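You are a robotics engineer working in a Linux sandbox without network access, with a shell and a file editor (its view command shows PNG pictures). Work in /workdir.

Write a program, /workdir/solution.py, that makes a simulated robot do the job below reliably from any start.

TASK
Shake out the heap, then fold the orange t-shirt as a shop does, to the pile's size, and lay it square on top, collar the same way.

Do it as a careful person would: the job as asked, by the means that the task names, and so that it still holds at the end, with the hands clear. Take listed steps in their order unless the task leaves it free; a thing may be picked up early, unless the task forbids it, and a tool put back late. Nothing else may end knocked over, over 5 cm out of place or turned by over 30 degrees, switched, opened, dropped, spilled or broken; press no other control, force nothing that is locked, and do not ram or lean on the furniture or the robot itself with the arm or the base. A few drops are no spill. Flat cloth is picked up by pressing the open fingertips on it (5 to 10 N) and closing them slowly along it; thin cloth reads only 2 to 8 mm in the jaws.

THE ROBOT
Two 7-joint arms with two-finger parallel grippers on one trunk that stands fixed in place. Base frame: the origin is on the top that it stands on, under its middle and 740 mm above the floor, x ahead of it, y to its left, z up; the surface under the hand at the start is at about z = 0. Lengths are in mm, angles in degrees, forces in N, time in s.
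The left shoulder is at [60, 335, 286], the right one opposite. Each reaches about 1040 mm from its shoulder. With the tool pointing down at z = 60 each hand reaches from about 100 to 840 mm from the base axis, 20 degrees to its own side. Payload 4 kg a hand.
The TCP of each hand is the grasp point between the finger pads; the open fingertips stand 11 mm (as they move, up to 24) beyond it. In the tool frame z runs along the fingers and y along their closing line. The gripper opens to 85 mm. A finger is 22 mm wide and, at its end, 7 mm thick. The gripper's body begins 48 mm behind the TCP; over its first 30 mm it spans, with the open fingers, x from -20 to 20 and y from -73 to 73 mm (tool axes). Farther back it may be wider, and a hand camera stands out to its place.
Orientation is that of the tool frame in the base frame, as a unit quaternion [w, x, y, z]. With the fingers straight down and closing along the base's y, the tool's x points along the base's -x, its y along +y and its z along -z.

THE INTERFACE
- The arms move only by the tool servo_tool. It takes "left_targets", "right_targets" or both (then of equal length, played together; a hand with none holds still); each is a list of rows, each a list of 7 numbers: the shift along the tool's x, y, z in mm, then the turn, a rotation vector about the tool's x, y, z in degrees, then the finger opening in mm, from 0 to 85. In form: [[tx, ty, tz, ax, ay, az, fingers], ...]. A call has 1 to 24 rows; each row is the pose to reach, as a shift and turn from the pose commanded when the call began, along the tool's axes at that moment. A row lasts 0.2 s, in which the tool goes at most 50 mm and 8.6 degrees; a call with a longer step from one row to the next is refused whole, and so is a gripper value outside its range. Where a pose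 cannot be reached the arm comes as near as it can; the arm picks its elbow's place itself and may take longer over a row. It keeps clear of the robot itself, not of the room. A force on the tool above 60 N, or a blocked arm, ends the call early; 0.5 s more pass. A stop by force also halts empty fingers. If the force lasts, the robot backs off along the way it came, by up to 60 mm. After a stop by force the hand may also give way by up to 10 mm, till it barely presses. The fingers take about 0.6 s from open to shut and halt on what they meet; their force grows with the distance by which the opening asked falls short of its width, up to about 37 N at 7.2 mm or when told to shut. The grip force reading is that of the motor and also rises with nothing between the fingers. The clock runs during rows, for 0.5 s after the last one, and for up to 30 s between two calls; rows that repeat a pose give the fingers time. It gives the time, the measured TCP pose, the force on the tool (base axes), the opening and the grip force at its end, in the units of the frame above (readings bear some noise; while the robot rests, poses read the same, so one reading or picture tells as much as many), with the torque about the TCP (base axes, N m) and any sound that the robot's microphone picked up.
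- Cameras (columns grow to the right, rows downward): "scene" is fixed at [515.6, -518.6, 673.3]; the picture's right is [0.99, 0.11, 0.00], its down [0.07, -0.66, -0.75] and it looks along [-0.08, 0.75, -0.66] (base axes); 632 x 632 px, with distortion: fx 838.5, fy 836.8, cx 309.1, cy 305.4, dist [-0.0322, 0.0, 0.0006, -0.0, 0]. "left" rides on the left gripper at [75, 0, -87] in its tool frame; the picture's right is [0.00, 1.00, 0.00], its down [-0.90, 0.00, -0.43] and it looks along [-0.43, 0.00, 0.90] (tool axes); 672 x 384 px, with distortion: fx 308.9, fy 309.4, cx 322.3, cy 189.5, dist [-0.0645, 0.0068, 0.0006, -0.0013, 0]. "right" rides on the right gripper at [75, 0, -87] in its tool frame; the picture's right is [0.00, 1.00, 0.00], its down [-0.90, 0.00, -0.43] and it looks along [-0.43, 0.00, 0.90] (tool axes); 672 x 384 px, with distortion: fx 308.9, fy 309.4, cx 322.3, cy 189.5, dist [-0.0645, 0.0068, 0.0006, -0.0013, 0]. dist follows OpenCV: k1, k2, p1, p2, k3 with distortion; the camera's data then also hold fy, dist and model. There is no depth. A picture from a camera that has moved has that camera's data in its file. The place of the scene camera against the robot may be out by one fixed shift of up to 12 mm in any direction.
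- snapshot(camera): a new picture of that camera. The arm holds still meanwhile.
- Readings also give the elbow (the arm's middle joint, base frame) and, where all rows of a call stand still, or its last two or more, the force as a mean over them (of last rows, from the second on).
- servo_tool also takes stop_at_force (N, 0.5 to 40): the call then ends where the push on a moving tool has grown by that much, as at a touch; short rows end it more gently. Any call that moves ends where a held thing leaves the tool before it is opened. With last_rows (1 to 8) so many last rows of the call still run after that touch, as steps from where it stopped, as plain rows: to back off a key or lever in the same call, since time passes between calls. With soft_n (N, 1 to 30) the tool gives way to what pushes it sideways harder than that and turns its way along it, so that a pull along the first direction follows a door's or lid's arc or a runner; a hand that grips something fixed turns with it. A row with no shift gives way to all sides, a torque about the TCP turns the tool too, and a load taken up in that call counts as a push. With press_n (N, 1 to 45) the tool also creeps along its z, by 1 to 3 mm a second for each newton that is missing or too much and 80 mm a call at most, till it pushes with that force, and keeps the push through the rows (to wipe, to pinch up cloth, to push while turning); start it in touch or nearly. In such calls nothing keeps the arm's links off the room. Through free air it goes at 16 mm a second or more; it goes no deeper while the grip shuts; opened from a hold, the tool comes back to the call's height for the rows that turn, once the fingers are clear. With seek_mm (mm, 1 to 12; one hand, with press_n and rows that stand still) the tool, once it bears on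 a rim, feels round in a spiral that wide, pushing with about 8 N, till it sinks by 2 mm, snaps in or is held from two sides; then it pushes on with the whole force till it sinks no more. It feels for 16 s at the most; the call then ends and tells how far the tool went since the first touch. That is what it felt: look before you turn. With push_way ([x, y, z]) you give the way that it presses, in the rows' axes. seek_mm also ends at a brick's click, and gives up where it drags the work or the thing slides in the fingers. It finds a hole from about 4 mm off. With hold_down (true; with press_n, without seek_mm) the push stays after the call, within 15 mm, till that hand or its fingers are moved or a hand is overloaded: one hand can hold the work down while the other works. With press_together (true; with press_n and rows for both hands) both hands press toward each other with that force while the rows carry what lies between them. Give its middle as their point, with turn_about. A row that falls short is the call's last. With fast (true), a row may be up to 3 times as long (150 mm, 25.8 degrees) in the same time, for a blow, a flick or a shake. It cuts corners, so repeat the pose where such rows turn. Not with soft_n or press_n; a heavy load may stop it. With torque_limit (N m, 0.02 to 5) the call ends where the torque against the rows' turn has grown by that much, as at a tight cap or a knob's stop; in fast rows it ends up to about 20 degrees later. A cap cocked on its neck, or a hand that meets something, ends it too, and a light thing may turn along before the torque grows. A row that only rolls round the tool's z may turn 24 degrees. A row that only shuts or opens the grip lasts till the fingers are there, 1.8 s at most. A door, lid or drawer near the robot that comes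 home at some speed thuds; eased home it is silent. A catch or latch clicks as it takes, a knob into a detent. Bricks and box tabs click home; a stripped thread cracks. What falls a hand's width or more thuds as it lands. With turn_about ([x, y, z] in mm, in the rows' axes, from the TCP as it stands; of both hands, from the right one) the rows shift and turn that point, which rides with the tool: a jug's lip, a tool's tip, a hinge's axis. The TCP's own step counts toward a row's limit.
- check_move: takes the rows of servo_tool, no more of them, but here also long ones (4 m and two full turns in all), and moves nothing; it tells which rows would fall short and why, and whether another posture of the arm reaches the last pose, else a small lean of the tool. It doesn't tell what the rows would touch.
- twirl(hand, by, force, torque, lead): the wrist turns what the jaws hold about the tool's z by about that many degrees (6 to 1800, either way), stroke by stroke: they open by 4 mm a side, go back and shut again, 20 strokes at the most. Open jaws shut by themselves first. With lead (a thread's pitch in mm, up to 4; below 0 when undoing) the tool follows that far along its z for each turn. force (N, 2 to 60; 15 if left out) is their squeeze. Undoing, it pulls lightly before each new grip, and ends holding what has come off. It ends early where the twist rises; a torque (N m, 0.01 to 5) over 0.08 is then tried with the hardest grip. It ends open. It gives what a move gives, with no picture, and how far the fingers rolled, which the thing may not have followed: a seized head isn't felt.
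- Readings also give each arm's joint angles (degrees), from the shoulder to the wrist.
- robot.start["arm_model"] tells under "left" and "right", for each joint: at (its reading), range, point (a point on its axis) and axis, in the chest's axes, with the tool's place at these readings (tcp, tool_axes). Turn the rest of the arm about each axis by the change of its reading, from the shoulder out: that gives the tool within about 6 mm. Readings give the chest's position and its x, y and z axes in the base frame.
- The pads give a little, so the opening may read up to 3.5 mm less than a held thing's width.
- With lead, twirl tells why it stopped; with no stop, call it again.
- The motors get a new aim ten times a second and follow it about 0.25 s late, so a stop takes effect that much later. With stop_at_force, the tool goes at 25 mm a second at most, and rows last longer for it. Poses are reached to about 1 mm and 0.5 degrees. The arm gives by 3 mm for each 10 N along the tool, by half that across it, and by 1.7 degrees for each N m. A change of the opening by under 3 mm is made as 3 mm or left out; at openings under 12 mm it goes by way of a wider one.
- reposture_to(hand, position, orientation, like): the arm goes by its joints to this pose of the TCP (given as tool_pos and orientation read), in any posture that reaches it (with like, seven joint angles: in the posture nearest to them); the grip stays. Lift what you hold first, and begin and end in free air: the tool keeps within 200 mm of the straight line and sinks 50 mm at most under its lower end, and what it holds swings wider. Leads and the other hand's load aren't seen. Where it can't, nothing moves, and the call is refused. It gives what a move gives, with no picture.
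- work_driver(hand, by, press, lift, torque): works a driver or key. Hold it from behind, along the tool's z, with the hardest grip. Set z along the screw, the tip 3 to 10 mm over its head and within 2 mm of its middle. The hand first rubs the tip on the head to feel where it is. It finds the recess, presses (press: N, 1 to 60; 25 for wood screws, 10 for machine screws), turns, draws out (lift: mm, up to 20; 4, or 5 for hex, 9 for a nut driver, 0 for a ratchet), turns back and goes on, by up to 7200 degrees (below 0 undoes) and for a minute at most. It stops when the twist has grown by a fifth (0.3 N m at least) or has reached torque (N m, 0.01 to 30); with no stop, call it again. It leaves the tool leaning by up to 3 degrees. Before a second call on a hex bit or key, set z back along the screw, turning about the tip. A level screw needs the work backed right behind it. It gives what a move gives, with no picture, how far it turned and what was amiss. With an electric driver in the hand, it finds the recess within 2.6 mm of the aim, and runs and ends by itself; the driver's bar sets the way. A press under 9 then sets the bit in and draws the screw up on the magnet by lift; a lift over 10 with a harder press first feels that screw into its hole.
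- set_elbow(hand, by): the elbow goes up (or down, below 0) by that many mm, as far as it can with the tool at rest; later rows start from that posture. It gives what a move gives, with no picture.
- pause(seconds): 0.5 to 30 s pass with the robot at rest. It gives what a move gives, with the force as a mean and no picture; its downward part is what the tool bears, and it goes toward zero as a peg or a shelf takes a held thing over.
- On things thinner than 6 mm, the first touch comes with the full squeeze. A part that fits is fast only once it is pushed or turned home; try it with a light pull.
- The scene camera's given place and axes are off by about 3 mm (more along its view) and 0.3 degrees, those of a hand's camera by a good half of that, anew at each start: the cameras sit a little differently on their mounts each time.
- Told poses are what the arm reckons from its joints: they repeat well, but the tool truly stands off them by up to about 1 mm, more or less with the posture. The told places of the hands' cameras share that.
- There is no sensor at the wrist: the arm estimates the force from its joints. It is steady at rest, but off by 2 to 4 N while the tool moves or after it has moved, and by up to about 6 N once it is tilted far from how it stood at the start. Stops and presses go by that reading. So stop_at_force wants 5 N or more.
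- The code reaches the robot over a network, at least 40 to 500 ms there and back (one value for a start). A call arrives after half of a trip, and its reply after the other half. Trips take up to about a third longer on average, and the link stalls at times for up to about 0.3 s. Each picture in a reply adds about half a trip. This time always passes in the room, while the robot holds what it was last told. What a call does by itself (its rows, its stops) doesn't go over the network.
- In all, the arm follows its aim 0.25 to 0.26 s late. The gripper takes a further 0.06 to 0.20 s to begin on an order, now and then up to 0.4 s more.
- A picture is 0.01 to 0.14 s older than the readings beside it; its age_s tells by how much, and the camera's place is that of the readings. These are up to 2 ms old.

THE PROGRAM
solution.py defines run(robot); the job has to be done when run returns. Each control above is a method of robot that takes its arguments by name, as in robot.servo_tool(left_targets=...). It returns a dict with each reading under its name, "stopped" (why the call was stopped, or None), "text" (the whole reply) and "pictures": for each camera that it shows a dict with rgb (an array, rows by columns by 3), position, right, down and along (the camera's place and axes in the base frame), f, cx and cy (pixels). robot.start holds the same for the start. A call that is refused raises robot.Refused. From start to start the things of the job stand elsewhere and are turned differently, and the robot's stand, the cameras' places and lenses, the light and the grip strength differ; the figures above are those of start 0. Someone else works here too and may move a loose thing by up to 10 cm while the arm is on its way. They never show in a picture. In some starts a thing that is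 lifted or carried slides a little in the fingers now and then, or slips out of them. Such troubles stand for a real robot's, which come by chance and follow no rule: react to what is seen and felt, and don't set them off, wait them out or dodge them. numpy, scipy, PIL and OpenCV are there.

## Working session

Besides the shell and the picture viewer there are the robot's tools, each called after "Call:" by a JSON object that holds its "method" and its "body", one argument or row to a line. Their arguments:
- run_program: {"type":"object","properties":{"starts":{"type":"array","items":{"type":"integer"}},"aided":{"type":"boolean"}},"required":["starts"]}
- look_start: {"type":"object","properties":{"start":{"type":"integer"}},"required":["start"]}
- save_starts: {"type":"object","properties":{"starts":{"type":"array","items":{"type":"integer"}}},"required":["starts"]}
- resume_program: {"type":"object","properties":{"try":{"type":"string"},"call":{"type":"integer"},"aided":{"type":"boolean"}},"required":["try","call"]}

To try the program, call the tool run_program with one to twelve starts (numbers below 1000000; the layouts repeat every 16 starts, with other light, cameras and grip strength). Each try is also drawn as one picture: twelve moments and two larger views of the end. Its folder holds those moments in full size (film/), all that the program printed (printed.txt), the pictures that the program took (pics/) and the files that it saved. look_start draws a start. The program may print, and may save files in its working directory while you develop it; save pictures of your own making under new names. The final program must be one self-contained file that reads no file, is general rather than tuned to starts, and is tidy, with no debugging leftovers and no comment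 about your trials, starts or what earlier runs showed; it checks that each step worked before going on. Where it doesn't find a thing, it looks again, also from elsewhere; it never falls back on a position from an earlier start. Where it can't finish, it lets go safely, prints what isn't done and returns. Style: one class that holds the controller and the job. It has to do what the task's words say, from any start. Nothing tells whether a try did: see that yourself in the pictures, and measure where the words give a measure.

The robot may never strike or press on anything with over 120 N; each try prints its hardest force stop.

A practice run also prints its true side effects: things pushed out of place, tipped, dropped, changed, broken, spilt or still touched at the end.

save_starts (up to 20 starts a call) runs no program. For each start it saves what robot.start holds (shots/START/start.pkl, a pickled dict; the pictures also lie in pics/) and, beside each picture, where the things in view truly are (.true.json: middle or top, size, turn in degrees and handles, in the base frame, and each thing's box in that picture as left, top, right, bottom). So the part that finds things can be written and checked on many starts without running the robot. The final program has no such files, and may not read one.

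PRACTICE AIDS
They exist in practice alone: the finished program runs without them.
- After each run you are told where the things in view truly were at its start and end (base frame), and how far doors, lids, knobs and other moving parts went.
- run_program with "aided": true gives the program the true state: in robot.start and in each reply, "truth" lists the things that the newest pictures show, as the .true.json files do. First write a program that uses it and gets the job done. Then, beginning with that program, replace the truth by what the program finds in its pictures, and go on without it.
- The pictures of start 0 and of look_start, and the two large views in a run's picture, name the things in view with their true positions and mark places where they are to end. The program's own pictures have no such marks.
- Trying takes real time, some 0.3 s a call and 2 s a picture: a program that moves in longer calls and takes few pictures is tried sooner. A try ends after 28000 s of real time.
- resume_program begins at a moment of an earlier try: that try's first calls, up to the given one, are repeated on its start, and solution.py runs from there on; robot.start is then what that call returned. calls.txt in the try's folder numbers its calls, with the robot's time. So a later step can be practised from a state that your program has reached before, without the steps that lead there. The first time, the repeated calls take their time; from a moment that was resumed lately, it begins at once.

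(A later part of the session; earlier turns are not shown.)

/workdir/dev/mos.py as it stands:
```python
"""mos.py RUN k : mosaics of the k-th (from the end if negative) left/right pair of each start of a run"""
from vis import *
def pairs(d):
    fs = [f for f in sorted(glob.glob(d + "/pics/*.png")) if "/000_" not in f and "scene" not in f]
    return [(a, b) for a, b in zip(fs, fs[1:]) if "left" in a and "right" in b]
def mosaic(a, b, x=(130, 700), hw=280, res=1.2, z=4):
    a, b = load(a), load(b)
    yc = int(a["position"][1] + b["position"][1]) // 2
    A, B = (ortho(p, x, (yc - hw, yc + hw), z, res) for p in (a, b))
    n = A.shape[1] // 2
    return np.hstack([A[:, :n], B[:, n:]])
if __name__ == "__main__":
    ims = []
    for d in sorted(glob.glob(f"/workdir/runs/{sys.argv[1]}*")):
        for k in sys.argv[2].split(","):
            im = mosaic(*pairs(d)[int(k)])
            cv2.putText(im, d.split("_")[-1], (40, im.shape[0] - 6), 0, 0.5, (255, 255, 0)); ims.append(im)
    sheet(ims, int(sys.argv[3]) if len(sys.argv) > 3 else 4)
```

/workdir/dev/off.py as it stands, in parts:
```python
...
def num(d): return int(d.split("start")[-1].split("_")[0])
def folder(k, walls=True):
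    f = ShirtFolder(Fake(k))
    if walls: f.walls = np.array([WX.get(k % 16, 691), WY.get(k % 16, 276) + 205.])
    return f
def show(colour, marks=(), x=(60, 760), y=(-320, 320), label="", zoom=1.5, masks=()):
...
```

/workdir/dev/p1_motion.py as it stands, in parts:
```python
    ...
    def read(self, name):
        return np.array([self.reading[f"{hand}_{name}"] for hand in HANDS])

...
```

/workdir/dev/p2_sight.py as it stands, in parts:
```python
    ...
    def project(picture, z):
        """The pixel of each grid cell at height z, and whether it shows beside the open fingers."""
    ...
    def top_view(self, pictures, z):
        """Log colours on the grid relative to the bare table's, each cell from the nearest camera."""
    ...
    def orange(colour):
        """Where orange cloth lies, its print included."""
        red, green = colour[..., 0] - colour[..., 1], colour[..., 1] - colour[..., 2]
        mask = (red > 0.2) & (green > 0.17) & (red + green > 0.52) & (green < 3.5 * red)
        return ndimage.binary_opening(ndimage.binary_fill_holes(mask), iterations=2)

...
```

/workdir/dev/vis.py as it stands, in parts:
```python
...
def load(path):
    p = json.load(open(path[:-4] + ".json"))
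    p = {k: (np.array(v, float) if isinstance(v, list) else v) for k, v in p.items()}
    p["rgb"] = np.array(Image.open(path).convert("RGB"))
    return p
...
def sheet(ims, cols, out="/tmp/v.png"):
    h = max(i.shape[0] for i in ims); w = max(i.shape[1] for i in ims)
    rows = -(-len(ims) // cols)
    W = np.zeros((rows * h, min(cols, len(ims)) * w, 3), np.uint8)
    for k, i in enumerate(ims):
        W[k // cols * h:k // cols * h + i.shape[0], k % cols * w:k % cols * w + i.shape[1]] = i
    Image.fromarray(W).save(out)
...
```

```bash
cd /workdir/dev && cat off.py judge.py stage.py dry.py raw.py sm.sh; ls ../runs | tail -30; grep -h "survey \[" ../runs/015*/log.txt
```

```text
"""offline access to the class"""
import pickle, glob, sys
from vis import load, sheet
from mos import pairs
src = "".join(open(f"/workdir/dev/{f}").read() for f in sorted(x.split("/")[-1] for x in glob.glob("/workdir/dev/p[0-9]_*.py")))
exec(compile(src, "sol", "exec"))
class Fake:
    Refused = ValueError
    def __init__(s, k): s.start = pickle.load(open(f"/workdir/shots/{k % 16}/start.pkl", "rb"))
WX = {8: 591, 10: 641, 2: 741, 7: 741, 11: 741, 13: 741}
WY = {6: 226, 11: 226, 12: 226, 2: 326, 10: 426, 13: 426, 8: 476, 9: 476, 7: 526}
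PILE = [(269,-360,-57),(360,-370,-71),(346,-325,-81),(427,-438,-86),(298,-408,-95),(435,-417,-105),(288,-421,-65),(319,-172,-100),(310,-152,-110),(396,-211,-121),(331,-203,-73),(463,-404,-95),(342,-460,-100),(433,-255,-55),(368,-376,-105),(384,-376,-118)]
def num(d): return int(d.split("start")[-1].split("_")[0])
def folder(k, walls=True):
    f = ShirtFolder(Fake(k))
    if walls: f.walls = np.array([WX.get(k % 16, 691), WY.get(k % 16, 276) + 205.])
    return f
def show(colour, marks=(), x=(60, 760), y=(-320, 320), label="", zoom=1.5, masks=()):
    im = np.clip(np.exp(colour) * [105, 92, 80], 0, 255).astype(np.uint8)
    im = cv2.resize(im, None, fx=zoom, fy=zoom, interpolation=cv2.INTER_CUBIC)
    px = lambda p: (int(round(((p[1] + 800) / CELL + .5) * zoom - .5)), int(round((p[0] / CELL + .5) * zoom - .5)))
    for m, c in masks:
        cs, _ = cv2.findContours(cv2.resize(m.astype(np.uint8), None, fx=zoom, fy=zoom, interpolation=cv2.INTER_NEAREST), cv2.RETR_LIST, cv2.CHAIN_APPROX_NONE)
        cv2.drawContours(im, cs, -1, c, 1)
    for m in marks:
        m = np.asarray(m)
        if m.ndim == 1: cv2.circle(im, px(m), 3, (0, 255, 255), -1)
        else: cv2.polylines(im, [np.array([px(p) for p in m])], len(m) > 2, (0, 255, 0), 1)
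    a, b = px((x[0], y[0])), px((x[1], y[1]))
    im = np.ascontiguousarray(im[max(a[1], 0):b[1], max(a[0], 0):b[0]][::-1, ::-1])
    cv2.putText(im, label, (4, im.shape[0] - 6), 0, 0.45, (255, 255, 0))
    return im
"""judge.py RUN: truth of packet and final in own frames + pinch widths"""
from off import *
import re,ast
for d in sorted(glob.glob(f"/workdir/runs/{sys.argv[1]}*"),key=lambda d:(d.split("/")[-1][:3],num(d))):
    f=folder(num(d)); T=None; out=""; w=[]
    p=PILE[num(d)%16]; P=np.array([p[0],p[1],p[2]+90.])
    for l in open(d+"/log.txt"):
        if l.startswith("   truth"): T=ast.literal_eval(l[9:])
        if "pinch n=1 " in l: w.append("/".join(re.findall(r" w([0-9.]+)",l)))
        if T and (l.startswith("packet") or l.startswith("final")):
            F=P if l[0]=="f" else np.array([float(x) for x in l.split("[")[1].split("]")[0].split()])
            c=f.to_frame(F,np.array(T['corners'])[:,:2]); n=f.to_frame(F,np.array(T['neck'][:2])); m=f.to_frame(F,np.array(T['centre'][:2])); z=42*(l[0]=="f")
            out+=f" | {l[0]} s{c[:,0].min():.0f}..{c[:,0].max():.0f} t{c[:,1].min():.0f}..{c[:,1].max():.0f} neck {n[0]:.0f},{n[1]:.0f} mid {m[0]:.0f},{m[1]:.0f},{T['centre'][2]-z} top {T['top_z']-z}"
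    print(num(d),out,"|",*w[-2:])
"""stage.py RUN tag[,tag] [cols]: top views of the picture pair just before each log line that starts with tag (tag:k = only k-th)"""
from off import *
import re
ims=[]
sel=sys.argv[4].split(",") if len(sys.argv)>4 else None
for d in sorted(glob.glob(f"/workdir/runs/{sys.argv[1]}*"),key=lambda d:(d.split("/")[-1][:3],num(d))):
    if sel and str(num(d)) not in sel: continue
    f=folder(num(d)); L=open(d+"/log.txt").read().split("\n")
    files=[x for x in sorted(glob.glob(d+"/pics/*.png")) if "/000_" not in x]
    for tag in sys.argv[2].split(","):
        name,*k=tag.split(":"); hits=[]; n=0
        for l in L:
            if re.match(r"#\d+ snap",l): n+=1
            if l.startswith(name+" "): hits.append(n)
        if k: hits=hits[int(k[0]):][:1]
        for n in hits:
            fs=[x for x in files[n-2:n] if "scene" not in x]
            if name=="final": fs=fs[-1:]
            pics=[load(x) for x in fs]
            z={"final":55,"packet":12,"strip":8}.get(name,4)
            c,_=f.top_view(pics,z); m=np.mean([p["position"][:2] for p in pics],axis=0)
            hx,hy={"strip":(250,150),"packet":(160,150),"final":(180,180)}.get(name,(260,270))
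            marks=[]
            if name=="final":
                p=PILE[num(d)%16]; m=np.array(p[:2]); marks=[f.to_table(np.array([p[0],p[1],p[2]+90.]),np.array([[1,1],[1,-1],[-1,-1],[-1,1]])*[114.5,94.5])]
            ims.append(show(c,marks,x=(m[0]-hx,m[0]+hx),y=(m[1]-hy,m[1]+hy),zoom={"final":1.8,"packet":1.8}.get(name,1.3),label=f"{num(d)} {tag}"))
sheet(ims,int(sys.argv[3]) if len(sys.argv)>3 else 6)
from off import *
import off, time
np.set_printoptions(precision=1, suppress=True, legacy="1.25")
off.say = print
exec(open("/workdir/dev/hook1.py").read().split("def run")[0]); off.OPT = OPT
for a in sys.argv[1:]: k, v = a.split("="); OPT[k] = v if v.isalpha() else eval(v)
class Dry(Fake):
    def __init__(s):
        Fake.__init__(s, 0); s.t = 0
        P = [x for x in sorted(glob.glob(f"/workdir/runs/011_start{53 if OPT.get('half') == 'hem' else 48}/pics/*.png")) if "/000_" not in x and "scene" not in x]
        s.pics = P + P[-1:] * 9
    def snapshot(s, camera): return {"pictures": {camera: load(s.pics.pop(0))}} if camera != "scene" else None
    def reposture_to(s, **k): return s.start
    def servo_tool(s, left_targets, right_targets, fast=False, **k):
        for rows in (left_targets, right_targets):
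            r = np.vstack([np.zeros(7), rows]); R = Rotation.from_rotvec(r[:, 3:6], degrees=True)
            assert np.linalg.norm(np.diff(r[:, :3], axis=0), axis=1).max() <= 50 * (3 if fast else 1)
            assert np.degrees((R[:-1].inv() * R[1:]).magnitude()).max() <= 8.6 * (3 if fast else 1)
        s.t += 0.2 * len(rows) + 0.7
        return s.start
d = Dry(); f = ShirtFolder(d); t = time.time()
f.work(); print("sim", d.t, "cpu", time.time() - t)
"""raw.py cols height RUN:start,start:sel,sel ...   sel = negative index from the end, or a function name found in the log's snap lines"""
from off import *
import re
ims=[]; H=int(sys.argv[2])
for a in sys.argv[3:]:
    run,ks,ns=a.split(":")
    for k in ks.split(","):
        d=glob.glob(f'/workdir/runs/{run}_start{k}*')[0]
        files=[x for x in sorted(glob.glob(d+"/pics/*.png")) if "/000_" not in x]
        snaps=[l for l in open(d+"/log.txt") if re.match(r"#\d+ snap",l)]
        for n in ns.split(","):
            for fn in [files[int(n)]] if n[0]=="-" else [f for f,l in zip(files,snaps) if n in l]:
                im=cv2.imread(fn)[...,::-1]; im=np.ascontiguousarray(cv2.resize(im,None,fx=H/im.shape[0],fy=H/im.shape[0],interpolation=cv2.INTER_AREA))
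                cv2.putText(im,f"{k} {n} {fn.split('/')[-1][:3]}",(4,14),0,0.5,(255,255,0)); ims.append(im)
sheet(ims,int(sys.argv[1]))
#!/bin/bash
# sm.sh RUN pattern
for d in /workdir/runs/$1*; do echo "== ${d##*_}"; grep -E "$2" $d/log.txt | sed -E 's/np.float64//g; s/array//g; s/hand out of reach, approached as far as the arm can//g; s/; the commanded pose is now the measured one//; s/\(1 is at the shoulder\)//g; s/ +/ /g; s/\[[0-9]+s t=/[/' | cut -c1-${3:-260}; done
011_start56
011_start58
011_start59
011_start61
012_start56
013_start64
013_start65
013_start66
013_start67
013_start68
013_start71
013_start72
013_start73
013_start74
013_start75
013_start76
013_start77
014_start7
015_start80
015_start81
015_start82
015_start83
015_start85
015_start86
015_start87
015_start88
015_start89
015_start90
015_start91
015_start94
survey [692. 484.] [ 264.7 -358.2   31.4] [224.7 187.3] 40.049821432078225 [590.   14.2   0. ]
survey [690. 484.] [ 354.5 -369.5   18.4] [224.6 186. ] 38.70374053192661 [590.  -4.   0.]
survey [742. 538.] [ 341.8 -324.4    8.5] [223.8 185. ] 41.71428538810958 [590.  40.   0.]
survey [694. 486.] [ 426.2 -436.7    3.6] [224.4 186.1] 40.362614239577205 [590.   -8.4   0. ]
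survey [692. 488.] [ 432.4 -412.4  -14. ] [225.1 185.8] 42.7775441917639 [590.   -5.7   0. ]
survey [696. 436.] [ 285.  -416.9   24.9] [225.4 186.1] 41.70908727459055 [590.  -41.9   0. ]
survey [744. 736.] [ 317.5 -170.8   -9.1] [226.3 185.5] 40.25802349283262 [630.  191.5   0. ]
survey [596. 690.] [ 311.4 -148.7  -20.1] [225.2 185.1] 41.72417599936617 [530.  213.2   0. ]
survey [694. 686.] [ 396.3 -208.4  -31.6] [223.6 187. ] 41.81261958708337 [628. 190.   0.]
survey [642. 636.] [ 329.4 -200.6   16.7] [224.6 185.9] 42.02946131192087 [576.  149.2   0. ]
survey [742. 442.] [ 462.5 -402.3   -4.3] [226.7 186.3] 38.17497644854781 [590.  -44.7   0. ]
survey [694. 488.] [ 368.4 -372.6  -14.5] [224.3 184.8] 38.720778972022785 [590.   -0.9   0. ]
```

```bash
cd /workdir/dev && python judge.py 015; for s in 88 89; do echo == $s; cut -c1-220 ../runs/015_start$s/log.txt | grep -v "snap\|^   truth" | tail -32; done
```

```text
80  | p s-104..101 t-94..107 neck 116,-10 mid -10,2,17 top 53 | f s-100..93 t-96..109 neck 110,-6 mid -14,3,15 top 52 | 3.2/3.6 6.8/7.6
81  | p s-101..106 t-100..109 neck 118,-4 mid -6,3,16 top 55 | f s-98..83 t-111..109 neck 106,1 mid -15,3,15 top 49 | 3.2/3.5 7.6/7.6
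82  | p s-111..94 t-99..92 neck 116,-26 mid -11,-3,17 top 47 | f s-115..90 t-96..92 neck 105,-24 mid -16,-1,15 top 45 | 3.3/4.4 8.5/7.8
83  | p s-98..94 t-107..99 neck 115,2 mid -8,0,16 top 48 | f s-97..91 t-109..100 neck 108,5 mid -11,1,15 top 46 | 4.5/4.0 6.4/7.7
85  | p s-102..95 t-107..99 neck 114,-5 mid -6,-4,15 top 39 | f s-101..90 t-110..98 neck 103,1 mid -13,-1,15 top 43 | 4.0/4.4 6.4/7.6
86  | p s-108..93 t-97..101 neck 116,-3 mid -6,-1,15 top 45 | f s-104..96 t-89..110 neck 106,-1 mid -9,6,16 top 49 | 2.9/3.1 6.0/7.3
87  | p s-111..93 t-97..98 neck 116,-18 mid -9,-1,15 top 48 | f s-97..90 t-105..105 neck 105,-4 mid -10,1,14 top 46 | 2.3/4.8 7.6/6.9
88  | p s-102..100 t-86..86 neck 106,3 mid -8,0,17 top 56 | f s-101..79 t-101..139 neck 79,4 mid -34,20,19 top 62 | 2.0/4.4 3.6/4.4
89  | 3.5/2.8 0.3/2.4
90  | p s-102..101 t-98..96 neck 112,-13 mid -7,3,15 top 50 | 3.3/4.8 8.5/5.9
91  | p s-103..97 t-109..110 neck 117,-17 mid -9,-3,16 top 44 | f s-100..95 t-111..113 neck 113,-14 mid -11,-1,14 top 45 | 3.0/3.7 6.3/7.8
94  | p s-110..95 t-99..102 neck 112,-15 mid -12,-2,15 top 50 | f s-115..93 t-109..90 neck 104,-11 mid -26,-9,15 top 45 | 4.0/4.0 4.8/7.2
== 88
#46 [1304s t=107.3] servo fold_sides/turn_flaps n=16 | 462,400,134 F0,2,2 w26.4 E259,284,654 J15,28,35,110,-21,49,29 | 477,20,135 F1,0,-1 w26.0 E262,-146,606 J44,40,6,81,-5,59,-34 
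#47 [1307s t=110.0] servo fold_sides/find_shirt/look n=7 | 330,351,461 F2,2,-1 w85.2 E30,329,706 J-12,-4,4,83,-10,103,103 | 330,48,461 F0,-1,0 w85.2 E155,-257,689 J40,17,-16,60,-1,96,35 
#48 [1309s t=111.7] repos fold_sides/find_shirt/look/ease_arms n=0 | 330,351,461 F2,2,-1 w85.2 E31,330,706 J-12,-4,4,83,-10,103,103 | 331,47,461 F1,0,0 w85.2 E179,-271,685 J29,19,-34,59,6,96,30 
cuffs [-309.4 -292.2] [166.1 199.1] [[96.0, 86.0], [108.0, 95.0], [124.0, 95.0]]
#51 [1315s t=116.0] servo fold_sides/pinch n=7 | 230,363,93 F-1,1,1 w30.4 E183,432,675 J-38,23,-31,138,15,39,-9 | 255,6,95 F1,0,1 w30.0 E117,-139,656 J75,28,22,118,-21,35,-35 
#52 [1337s t=118.4] servo fold_sides/pinch n=5 | 230,363,27 F-1,2,8 w30.4 E270,447,631 J-28,35,-20,142,26,23,-18 | 255,6,26 F1,-1,2 w30.0 E156,-95,621 J69,37,15,121,-28,23,-29 
#53 [1368s t=120.7] servo fold_sides/pinch n=7 | 230,350,29 F1,4,9 w4.8 E269,452,630 J-29,36,-22,142,24,23,-17 | 254,20,26 F0,-3,4 w4.4 E165,-100,622 J67,37,12,121,-30,20,-28 
#54 [1382s t=121.5] servo fold_sides/pinch n=1 | 230,349,39 F0,2,3 w4.8 E255,452,638 J-30,34,-25,141,22,25,-16 | 254,19,36 F1,-1,0 w4.4 E158,-106,628 J68,35,13,121,-29,22,-28 
#55 [1407s t=123.2] servo fold_sides n=5 | 229,392,36 F0,2,2 w4.8 E238,470,640 J-37,33,-21,141,26,24,-11 | 255,11,37 F1,-1,1 w4.4 E132,-84,620 J75,37,21,117,-26,30,-33 
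#56 [1491s t=129.5] servo fold_sides/turn_flaps n=21 | 224,392,134 F0,2,1 w25.6 E80,377,704 J-59,8,-40,141,6,39,13 | 255,11,37 F1,0,0 w4.4 E131,-83,619 J75,37,21,117,-26,30,-33 
#57 [1542s t=134.5] servo fold_sides/turn_flaps n=21 | 225,392,134 F0,2,1 w25.6 E80,377,704 J-59,8,-40,141,6,39,12 | 255,11,135 F0,1,0 w26.4 E97,-149,664 J80,26,28,112,-16,46,-41 
#58 [1546s t=137.2] servo fold_half/find_shirt/look n=7 | 314,355,461 F-1,0,2 w85.2 E13,338,704 J3,-7,17,85,-8,104,102 | 314,50,462 F0,0,1 w85.2 E171,-273,688 J30,18,-35,61,6,95,28 
strip [541.9 196.5   0.1] 433.91580896494645 163.00803283854356 [[72.0, 70.0], [78.0, 80.0], [86.0, 82.0], [82.0, 82.0], [70.0, 78.0]]
#61 [1552s t=140.5] servo fold_half/pinch n=6 | 163,265,87 F1,3,2 w32.0 E302,405,622 J-16,37,2,139,-24,48,168 | 145,122,92 F1,1,1 w32.0 E243,-162,625 J44,37,-36,114,16,22,49 
#62 [1568s t=142.2] servo fold_half/pinch n=5 | 162,264,30 F2,0,15 w32.8 E349,473,556 J-25,50,-10,138,-19,35,163 | 145,122,27 F0,0,4 w32.0 E252,-113,591 J50,44,-28,117,20,12,48 
#63 [1615s t=145.1] servo fold_half/pinch n=7 | 172,256,28 F1,2,10 w2.0 E320,538,543 J-38,53,-21,140,-14,28,155 | 155,132,29 F-1,-1,5 w4.8 E233,-107,598 J53,42,-23,118,20,7,46 
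#64 [1629s t=145.9] servo fold_half/pinch n=1 | 172,256,38 F-1,1,3 w2.0 E310,536,554 J-38,51,-22,141,-13,29,153 | 156,133,38 F0,0,0 w4.4 E233,-115,604 J52,41,-25,118,20,8,46 
#65 [1718s t=152.1] servo fold_half n=24 | 521,254,65 F2,2,2 w2.0 E318,425,605 J-19,41,-14,111,-42,32,93 | 528,130,67 F2,-1,2 w4.4 E349,-197,561 J26,50,-20,91,-3,14,15 
#66 [1727s t=152.9] servo fold_half n=1 | 522,254,52 F1,1,2 w2.0 E322,438,597 J-21,42,-16,113,-46,26,96 | 530,130,52 F2,-2,2 w4.4 E348,-186,556 J28,50,-18,93,-4,10,13 
#68 [1751s t=155.5] servo fold_half/let_go n=7 | 540,276,117 F0,1,1 w26.0 E268,445,633 J-28,35,-20,115,-48,27,100 | 548,108,115 F1,-1,2 w26.4 E300,-191,603 J31,41,-11,99,-4,5,12 
#69 [1757s t=158.2] servo stack/find_shirt/look n=5 | 442,348,460 F-1,2,2 w85.2 E137,365,698 J-21,12,-14,66,-8,104,96 | 442,45,461 F0,0,1 w85.2 E242,-224,650 J32,30,-21,40,4,104,42 
packet [450.6 195.8   1.1] 209.29185202885876 178.15443616986698 (array([456.3, 195.8,   2.6]), array([222.7, 183.4]))
#72 [1763s t=161.6] servo stack/pinch n=7 | 468,282,92 F0,1,2 w38.8 E285,240,630 J23,35,37,113,-43,49,39 | 472,110,93 F1,0,1 w38.0 E218,-47,554 J62,50,36,80,-44,57,-12 
#73 [1775s t=163.2] servo stack/pinch n=5 | 469,281,29 F0,1,7 w39.2 E330,248,598 J18,42,30,115,-52,41,48 | 472,110,28 F0,0,3 w38.4 E239,-34,525 J60,55,32,82,-48,50,-8 
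#74 [1805s t=165.8] servo stack/pinch n=7 | 470,268,32 F1,4,8 w4.0 E343,290,595 J9,42,24,114,-57,46,56 | 472,126,30 F2,-2,3 w4.4 E262,-61,539 J54,53,25,88,-58,44,4 
#75 [1815s t=166.7] servo stack/pinch n=1 | 469,268,42 F0,0,3 w3.6 E336,288,601 J10,41,24,114,-55,47,54 | 472,125,40 F1,0,-1 w4.4 E257,-63,545 J54,52,26,87,-57,45,3 
#76 [1830s t=168.8] servo stack n=7 | 402,267,218 F0,2,2 w3.6 E111,324,704 J13,6,28,126,-40,49,40 | 404,122,218 F1,0,1 w4.4 E114,-141,658 J76,27,39,101,-44,39,-12 
#78 [1859s t=172.6] servo stack n=12 | 251,-50,204 F2,2,2 w3.6 E110,275,700 J52,10,-2,124,-31,25,-8 | 205,-181,205 F1,-1,1 w4.0 E48,-467,683 J83,-19,24,143,17,43,-90 
#80 [1898s t=176.6] servo stack n=9 | 355,-87,85 F0,1,4 w3.6 E264,168,616 J40,38,-2,104,-39,35,10 | 308,-222,85 F1,0,1 w4.0 E221,-275,671 J21,23,28,143,-64,36,44 
#81 [1919s t=178.9] servo stack/let_go n=7 | 364,-61,150 F0,1,1 w25.6 E231,202,648 J38,30,0,103,-34,44,7 | 298,-248,150 F2,0,-1 w26.0 E129,-296,700 J32,10,45,140,-41,46,26 
#82 [1926s t=181.6] servo look_at_pile n=8 | 379,254,431 F0,-1,1 w84.8 E66,335,707 J1,1,0,84,-13,94,88 | 311,-196,431 F0,-1,0 w85.2 E33,-410,698 J67,-12,40,93,-4,90,63 
final x
== 89
#20 [639s t=52.4] servo shake_out/spread_by_ends/shake_and_lay n=6 | 300,403,520 F-3,-1,-1 w2.4 E19,333,705 J-3,-6,11,72,2,113,144 | 300,-24,520 F0,3,0 w3.1 E213,-296,677 J16,23,-69,51,24,117,109 
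#21 [772s t=57.5] servo shake_out/spread_by_ends/shake_and_lay n=21 | 614,406,40 F-2,-1,0 w2.4 E381,363,556 J-5,50,6,81,-5,49,149 | 615,-26,41 F-1,3,1 w3.1 E442,-268,452 J10,68,-48,60,47,70,120 
#22 [828s t=60.6] servo spread_by_ends/shake_and_lay/let_go n=7 | 646,407,105 F-1,2,-1 w26.2 E335,362,603 J-6,41,5,88,-8,39,151 | 648,-27,105 F-1,1,1 w26.2 E412,-274,509 J10,59,-47,68,55,63,112 
#23 [839s t=63.4] servo shake_out/find_shirt/look n=7 | 484,345,461 F-1,2,-1 w85.0 E186,340,687 J-2,17,12,58,-14,106,99 | 485,36,460 F1,0,0 w85.0 E266,-221,636 J29,34,-19,34,3,105,46 
#24 [841s t=65.0] repos shake_out/find_shirt/look/ease_arms n=0 | 484,345,461 F-1,2,-1 w85.0 E186,340,687 J-2,17,12,58,-14,106,99 | 484,38,462 F0,0,0 w85.0 E279,-229,630 J26,36,-32,33,12,106,43 
hem (array([ 375. ,  184. , -178.1]), 150.08331019803634) 96012 [662.7 193.8   1.4] 294.0168440739804 322.0607024023053
#27 [848s t=69.0] servo shake_out/spread_by_hem/pinch n=5 | 375,322,94 F-2,0,-2 w32.5 E210,317,679 J7,21,6,131,-5,26,91 | 384,50,93 F0,0,1 w31.8 E289,-178,605 J35,41,-26,94,26,48,20 
#28 [861s t=70.9] servo shake_out/spread_by_hem/pinch n=5 | 376,321,25 F-1,1,0 w32.5 E287,321,640 J4,33,3,134,-6,11,92 | 384,50,25 F0,0,3 w32.5 E309,-148,572 J37,48,-22,97,29,39,16 
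#29 [899s t=73.7] servo shake_out/spread_by_hem/pinch n=7 | 390,322,26 F-3,2,3 w3.1 E287,321,640 J4,33,2,134,-6,8,92 | 399,51,26 F-2,0,4 w2.8 E303,-142,574 J39,47,-20,97,31,38,15 
#30 [913s t=74.7] servo shake_out/spread_by_hem/pinch n=1 | 390,322,38 F-2,2,-3 w3.5 E274,321,648 J4,31,3,134,-6,10,92 | 399,51,37 F1,1,1 w2.8 E300,-147,579 J38,46,-20,97,31,40,16 
#31 [949s t=78.0] servo shake_out/spread_by_hem n=12 | 300,324,495 F-1,1,-1 w3.5 E2,342,702 J7,-8,4,79,1,109,87 | 299,57,495 F0,0,0 w2.8 E190,-212,668 J44,25,-31,42,15,114,23 
#32 [975s t=80.5] servo shake_out/spread_by_hem/shake_and_lay n=6 | 300,323,520 F-1,2,-2 w3.5 E8,345,703 J10,-7,7,74,1,113,87 | 298,55,520 F1,0,1 w2.8 E181,-225,675 J43,23,-31,41,13,113,24 
#33 [1039s t=86.0] servo shake_out/spread_by_hem/shake_and_lay n=23 | 604,327,40 F-3,1,0 w3.5 E375,310,564 J4,48,8,85,-7,47,95 | 604,58,40 F-2,0,0 w2.8 E402,-158,460 J28,66,-23,48,22,69,44 
#34 [1065s t=88.6] servo spread_by_hem/shake_and_lay/let_go n=7 | 635,326,104 F-1,1,-2 w26.2 E320,317,616 J4,38,6,95,-7,31,95 | 635,58,104 F0,0,0 w25.5 E357,-157,528 J31,55,-16,61,29,56,36 
#35 [1068s t=91.0] servo shake_out/find_shirt/look n=6 | 418,344,461 F-1,2,-1 w85.0 E115,340,703 J-4,7,8,71,-11,103,99 | 418,38,461 F0,1,0 w85.0 E230,-247,662 J28,27,-29,46,7,101,39 
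hem (array([629. , 193. ,   1.9]), 147.08500943332058) 142036 [633.1 185.9   0.7] 439.7350617318862 310.09601966108346
#38 [1075s t=95.5] servo fold_sides/pinch n=7 | 561,342,94 F-2,2,-1 w28.0 E352,171,544 J30,52,60,94,-51,67,43 | 565,32,94 F0,2,0 w28.0 E282,-57,517 J52,56,40,66,-38,69,-11 
#39 [1083s t=97.3] servo fold_sides/pinch n=5 | 562,342,25 F-1,0,1 w28.0 E380,170,508 J28,57,55,96,-58,60,48 | 565,32,26 F0,1,1 w28.0 E298,-46,486 J51,61,37,68,-40,61,-9 
#40 [1125s t=100.1] servo fold_sides/pinch n=7 | 562,330,26 F-2,3,1 w0.3 E380,176,511 J27,57,54,96,-58,61,47 | 565,46,26 F0,0,3 w2.4 E299,-50,489 J50,61,35,69,-42,60,-9 
#41 [1137s t=101.1] servo fold_sides/pinch n=1 | 561,329,37 F-2,1,-2 w0.3 E376,176,518 J27,56,54,96,-57,62,47 | 564,45,36 F0,0,0 w2.4 E295,-49,493 J51,60,37,69,-42,62,-8 
#42 [1149s t=103.5] servo fold_sides/pinch/let_go n=7 | 562,342,102 F-1,2,-2 w26.2 E354,184,550 J28,50,59,93,-51,68,44 | 565,32,102 F0,2,1 w26.2 E282,-68,529 J51,54,39,68,-39,67,-10 
Traceback (most recent call last):
  File "solution.py", line 652, in run
    try: ShirtFolder(Spy(robot)).work()
         ~~~~~~~~~~~~~~~~~~~~~~~~~~~~^^
  File "solution.py", line 616, in work
    self.fold_sides(self.shake_out())
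    ~~~~~~~~~~~~~~~^^^^^^^^^^^^^^^^^^
  File "solution.py", line 556, in fold_sides
    raise RuntimeError("a side was missed")
RuntimeError: a side was missed
```

```bash
cd /workdir/dev && python stage.py 015 final 4 && python - <<'E'
from PIL import Image
print(Image.open('/tmp/v.png').size)
E
grep "truth" ../runs/015_start80/log.txt | tail -2
```

```text
(1296, 972)
   truth {'centre': [169, -415, 169], 'corners': [[96, -380, 173], [154, -532, 132], [279, -449, 202], [201, -295, 164]], 'top_z': 229, 'own_corners': [[210, -344, 148], [242, -405, 180], [150, -469, 147], [165, -409, 161]], 'lies_open': 0.2, 'neck': [266, -362, 169]}
   truth {'centre': [255, -365, 57], 'corners': [[145, -311, 50], [238, -495, 59], [392, -379, 54], [288, -232, 45]], 'top_z': 94, 'own_corners': [[311, -284, 45], [340, -351, 49], [239, -430, 51], [256, -358, 51]], 'lies_open': 0.29, 'neck': [365, -305, 43]}
```

View /tmp/v.png

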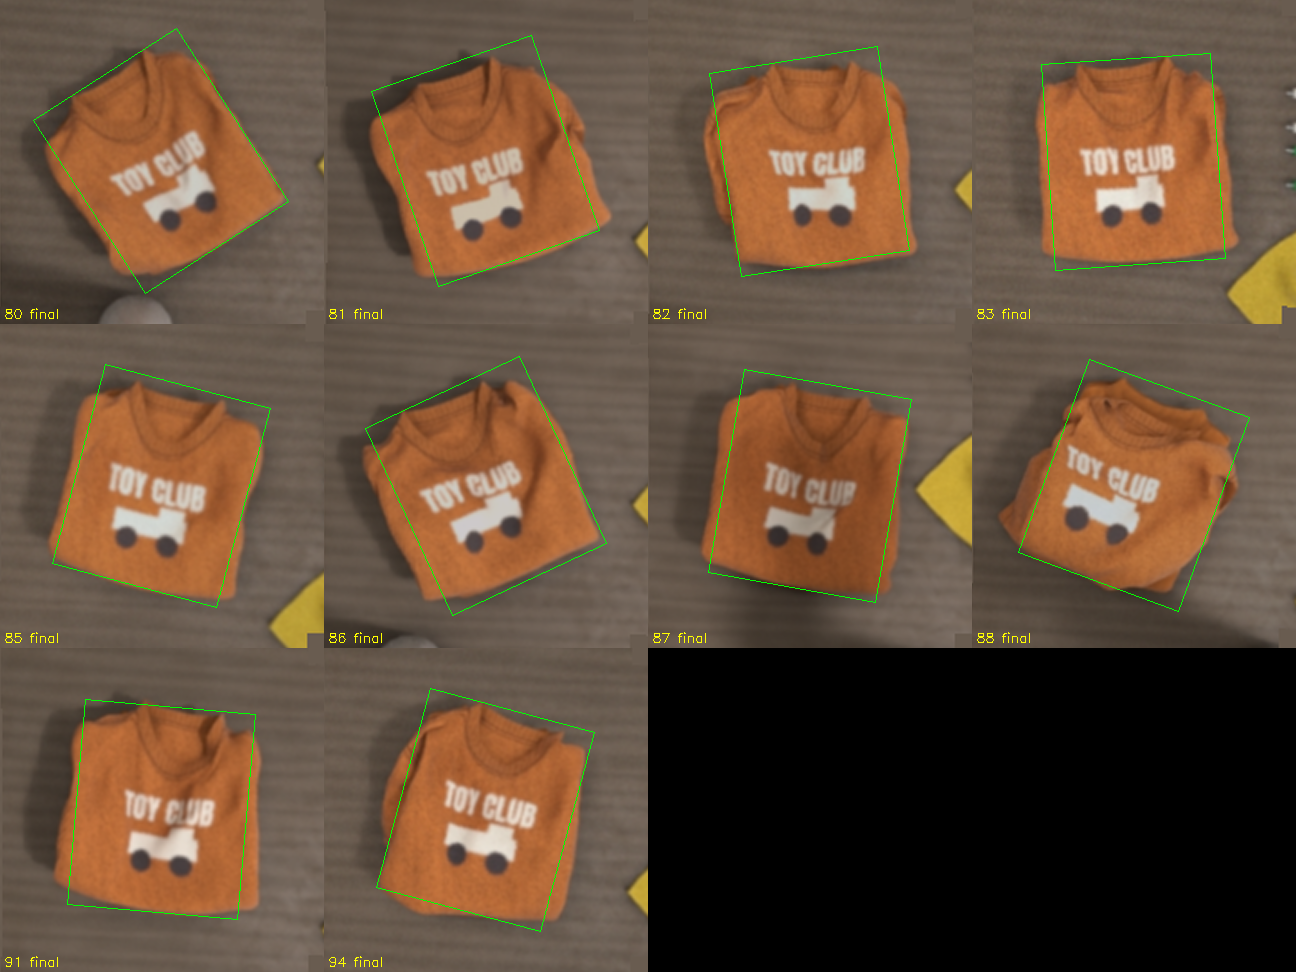

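```bash
cd /workdir/runs && ls 015_start83 015_start83/film; python3 - <<'E'
import cv2,glob,numpy as np
ims=[]
for k in (80,82,83,85,86,87):
    fs=sorted(glob.glob(f'/workdir/runs/015_start{k}/film/*'))
    print(k,[ (f.split('/')[-1]) for f in fs[-3:]])
E
```

```text
015_start83:
calls.txt
film
film.png
log.txt
pics
printed.txt
solution.py

015_start83/film:
00_0s.png
01_11s.png
02_32s.png
03_45s.png
04_58s.png
05_77s.png
06_90s.png
07_107s.png
08_122s.png
09_132s.png
10_150s.png
11_162s.png
80 ['09_144s.png', '10_164s.png', '11_180s.png']
82 ['09_123s.png', '10_136s.png', '11_149s.png']
83 ['09_132s.png', '10_150s.png', '11_162s.png']
85 ['09_139s.png', '10_157s.png', '11_169s.png']
86 ['09_138s.png', '10_148s.png', '11_160s.png']
87 ['09_137s.png', '10_159s.png', '11_172s.png']
```

View /workdir/runs/015_start83/film.png

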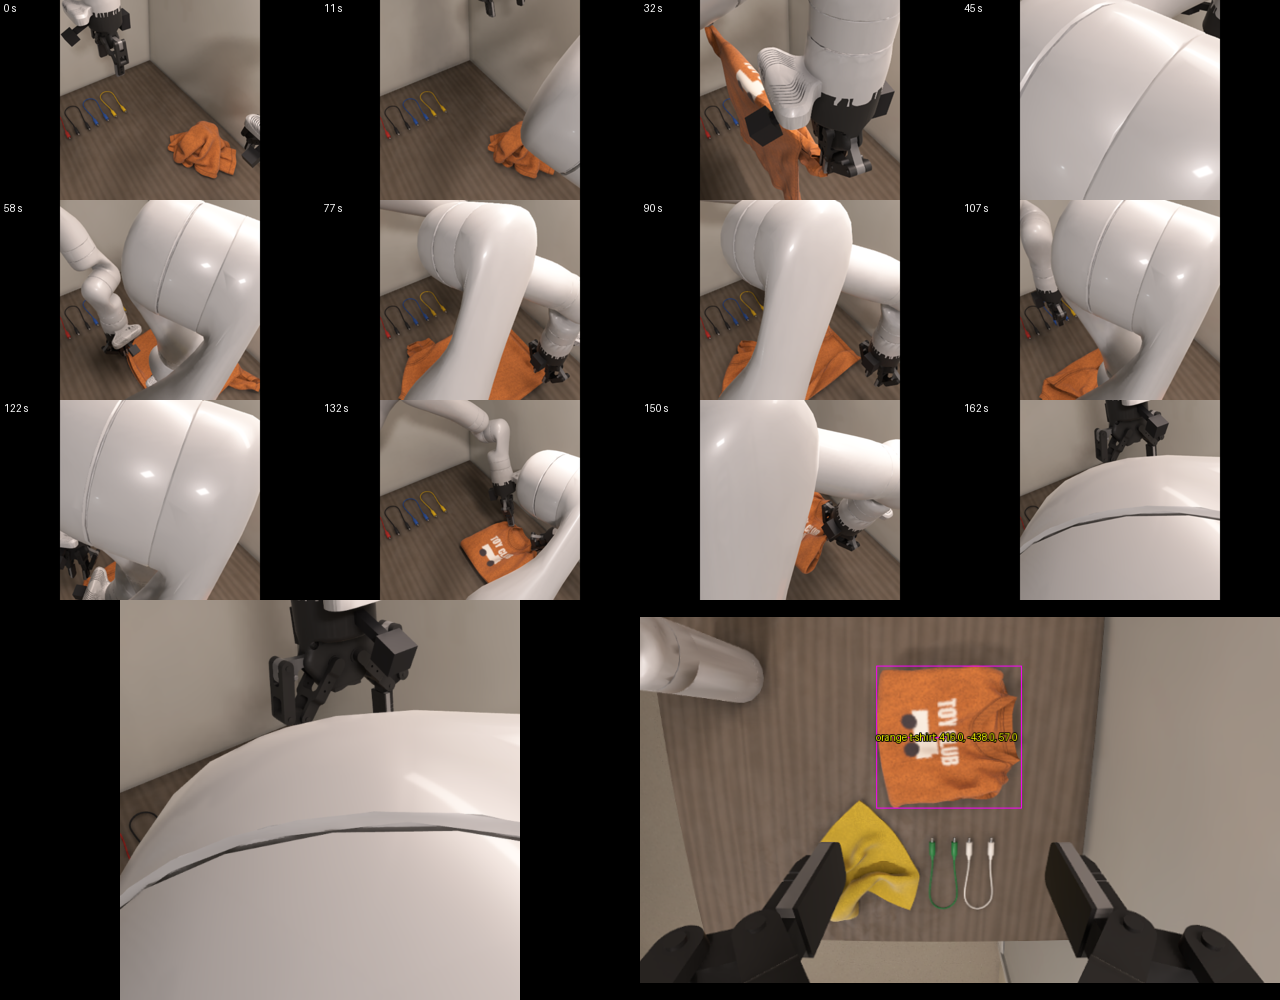

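```bash
cd /workdir/dev && for k in 80 83 85; do grep -E "truth" ../runs/015_start$k/log.txt | sed -E "s/'corners.*'top_z/'top_z/; s/'own_corners.*'lies/'lies/"; echo; done
cat > hmap.py <<'E'
"""hmap.py RUN tag [starts]: plane-sweep height maps"""
from off import *
import re
ims=[]
sel=sys.argv[3].split(",") if len(sys.argv)>3 else None
for d in sorted(glob.glob(f"/workdir/runs/{sys.argv[1]}*"),key=lambda d:(d.split("/")[-1][:3],num(d))):
    if sel and str(num(d)) not in sel: continue
    f=folder(num(d)); L=open(d+"/log.txt").read().split("\n")
    files=[x for x in sorted(glob.glob(d+"/pics/*.png")) if "/000_" not in x]
    n=0;hits=[]
    for l in L:
        if re.match(r"#\d+ snap",l): n+=1
        if l.startswith(sys.argv[2]+" "): hits.append(n)
    for n in hits:
        pics=[load(x) for x in files[n-2:n]]
        m=np.mean([p["position"][:2] for p in pics],axis=0)
        zs=np.arange(-6,62,2.); C=[]
        for z in zs:
            g=[]
            for p in pics:
                u,v,_=f.project(p,z); a=np.log(cv2.remap(p["rgb"].astype(np.float32).mean(2),u,v,cv2.INTER_CUBIC).clip(1)); g.append(a-cv2.GaussianBlur(a,(0,0),2))
            B=lambda a:cv2.GaussianBlur(a,(0,0),5)
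            C.append(B(g[0]*g[1])/np.sqrt(B(g[0]**2)*B(g[1]**2)+1e-12))
        h=zs[np.argmax(C,0)]
        c,_=f.top_view(pics,20); mask=f.orange(c)
        a=show(c,x=(m[0]-150,m[0]+150),y=(m[1]-140,m[1]+140),zoom=1.8,label=str(num(d)))
        col=cv2.applyColorMap((np.clip(h,0,60)*255/60).astype(np.uint8),cv2.COLORMAP_JET)[...,::-1]*mask[...,None]
        ims+= [a,show(np.log((col+1)/[105,92,80]),x=(m[0]-150,m[0]+150),y=(m[1]-140,m[1]+140),zoom=1.8,label="0 blue,30 green,60 red")]
sheet(ims,6)
E
python hmap.py 015 packet 80,81,82,83,85,86,87,88,90
```

```text
   truth {'centre': [576, -36, 32], 'top_z': 111, 'lies_open': 0.21, 'neck': [656, -70, 5]}
   truth {'centre': [576, -36, 32], 'top_z': 111, 'lies_open': 0.21, 'neck': [656, -70, 5]}
   truth {'centre': [576, -36, 32], 'top_z': 111, 'lies_open': 0.21, 'neck': [656, -70, 5]}
   truth {'centre': [540, -5, 7], 'top_z': 37, 'lies_open': 0.65, 'neck': [518, -23, 2]}
   truth {'centre': [359, 15, 6], 'top_z': 30, 'lies_open': 0.91, 'neck': [155, 15, 2]}
   truth {'centre': [368, 13, 9], 'top_z': 36, 'lies_open': 0.72, 'neck': [165, 13, 5]}
   truth {'centre': [366, 16, 9], 'top_z': 40, 'lies_open': 0.54, 'neck': [164, 13, 2]}
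   truth {'centre': [487, 18, 17], 'top_z': 53, 'lies_open': 0.3, 'neck': [613, 10, 2]}
   truth {'centre': [169, -415, 169], 'top_z': 229, 'lies_open': 0.2, 'neck': [266, -362, 169]}
   truth {'centre': [255, -365, 57], 'top_z': 94, 'lies_open': 0.29, 'neck': [365, -305, 43]}

   truth {'centre': [562, -40, 32], 'top_z': 111, 'lies_open': 0.21, 'neck': [639, -78, 5]}
   truth {'centre': [562, -40, 32], 'top_z': 111, 'lies_open': 0.21, 'neck': [639, -78, 5]}
   truth {'centre': [562, -40, 32], 'top_z': 111, 'lies_open': 0.21, 'neck': [639, -78, 5]}
   truth {'centre': [519, -22, 8], 'top_z': 30, 'lies_open': 0.69, 'neck': [513, -18, 2]}
   truth {'centre': [363, -10, 5], 'top_z': 31, 'lies_open': 0.93, 'neck': [162, -13, 2]}
   truth {'centre': [370, -11, 7], 'top_z': 35, 'lies_open': 0.71, 'neck': [164, -12, 2]}
   truth {'centre': [368, -11, 8], 'top_z': 43, 'lies_open': 0.55, 'neck': [164, -12, 2]}
   truth {'centre': [493, -8, 16], 'top_z': 48, 'lies_open': 0.3, 'neck': [616, -6, 2]}
   truth {'centre': [314, -443, 170], 'top_z': 225, 'lies_open': 0.23, 'neck': [423, -433, 158]}
   truth {'centre': [416, -438, 57], 'top_z': 88, 'lies_open': 0.29, 'neck': [534, -426, 43]}

   truth {'centre': [561, 63, 32], 'top_z': 111, 'lies_open': 0.21, 'neck': [645, 43, 5]}
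   truth {'centre': [561, 63, 32], 'top_z': 111, 'lies_open': 0.21, 'neck': [645, 43, 5]}
   truth {'centre': [561, 63, 32], 'top_z': 111, 'lies_open': 0.21, 'neck': [645, 43, 5]}
   truth {'centre': [527, -24, 7], 'top_z': 38, 'lies_open': 0.73, 'neck': [531, -9, 2]}
   truth {'centre': [364, -8, 5], 'top_z': 29, 'lies_open': 0.92, 'neck': [164, -8, 2]}
   truth {'centre': [372, -8, 7], 'top_z': 30, 'lies_open': 0.72, 'neck': [167, -9, 2]}
   truth {'centre': [369, -6, 7], 'top_z': 32, 'lies_open': 0.54, 'neck': [167, -9, 2]}
   truth {'centre': [495, -7, 15], 'top_z': 39, 'lies_open': 0.29, 'neck': [615, -6, 2]}
   truth {'centre': [335, -391, 155], 'top_z': 210, 'lies_open': 0.24, 'neck': [443, -421, 156]}
   truth {'centre': [422, -415, 57], 'top_z': 85, 'lies_open': 0.29, 'neck': [535, -443, 43]}
/workdir/dev/hmap.py:28: RuntimeWarning: divide by zero encountered in log
  ims+= [a,show(np.log((col+1)/[105,92,80]),x=(m[0]-150,m[0]+150),y=(m[1]-140,m[1]+140),zoom=1.8,label="0 blue,30 green,60 red")]
```

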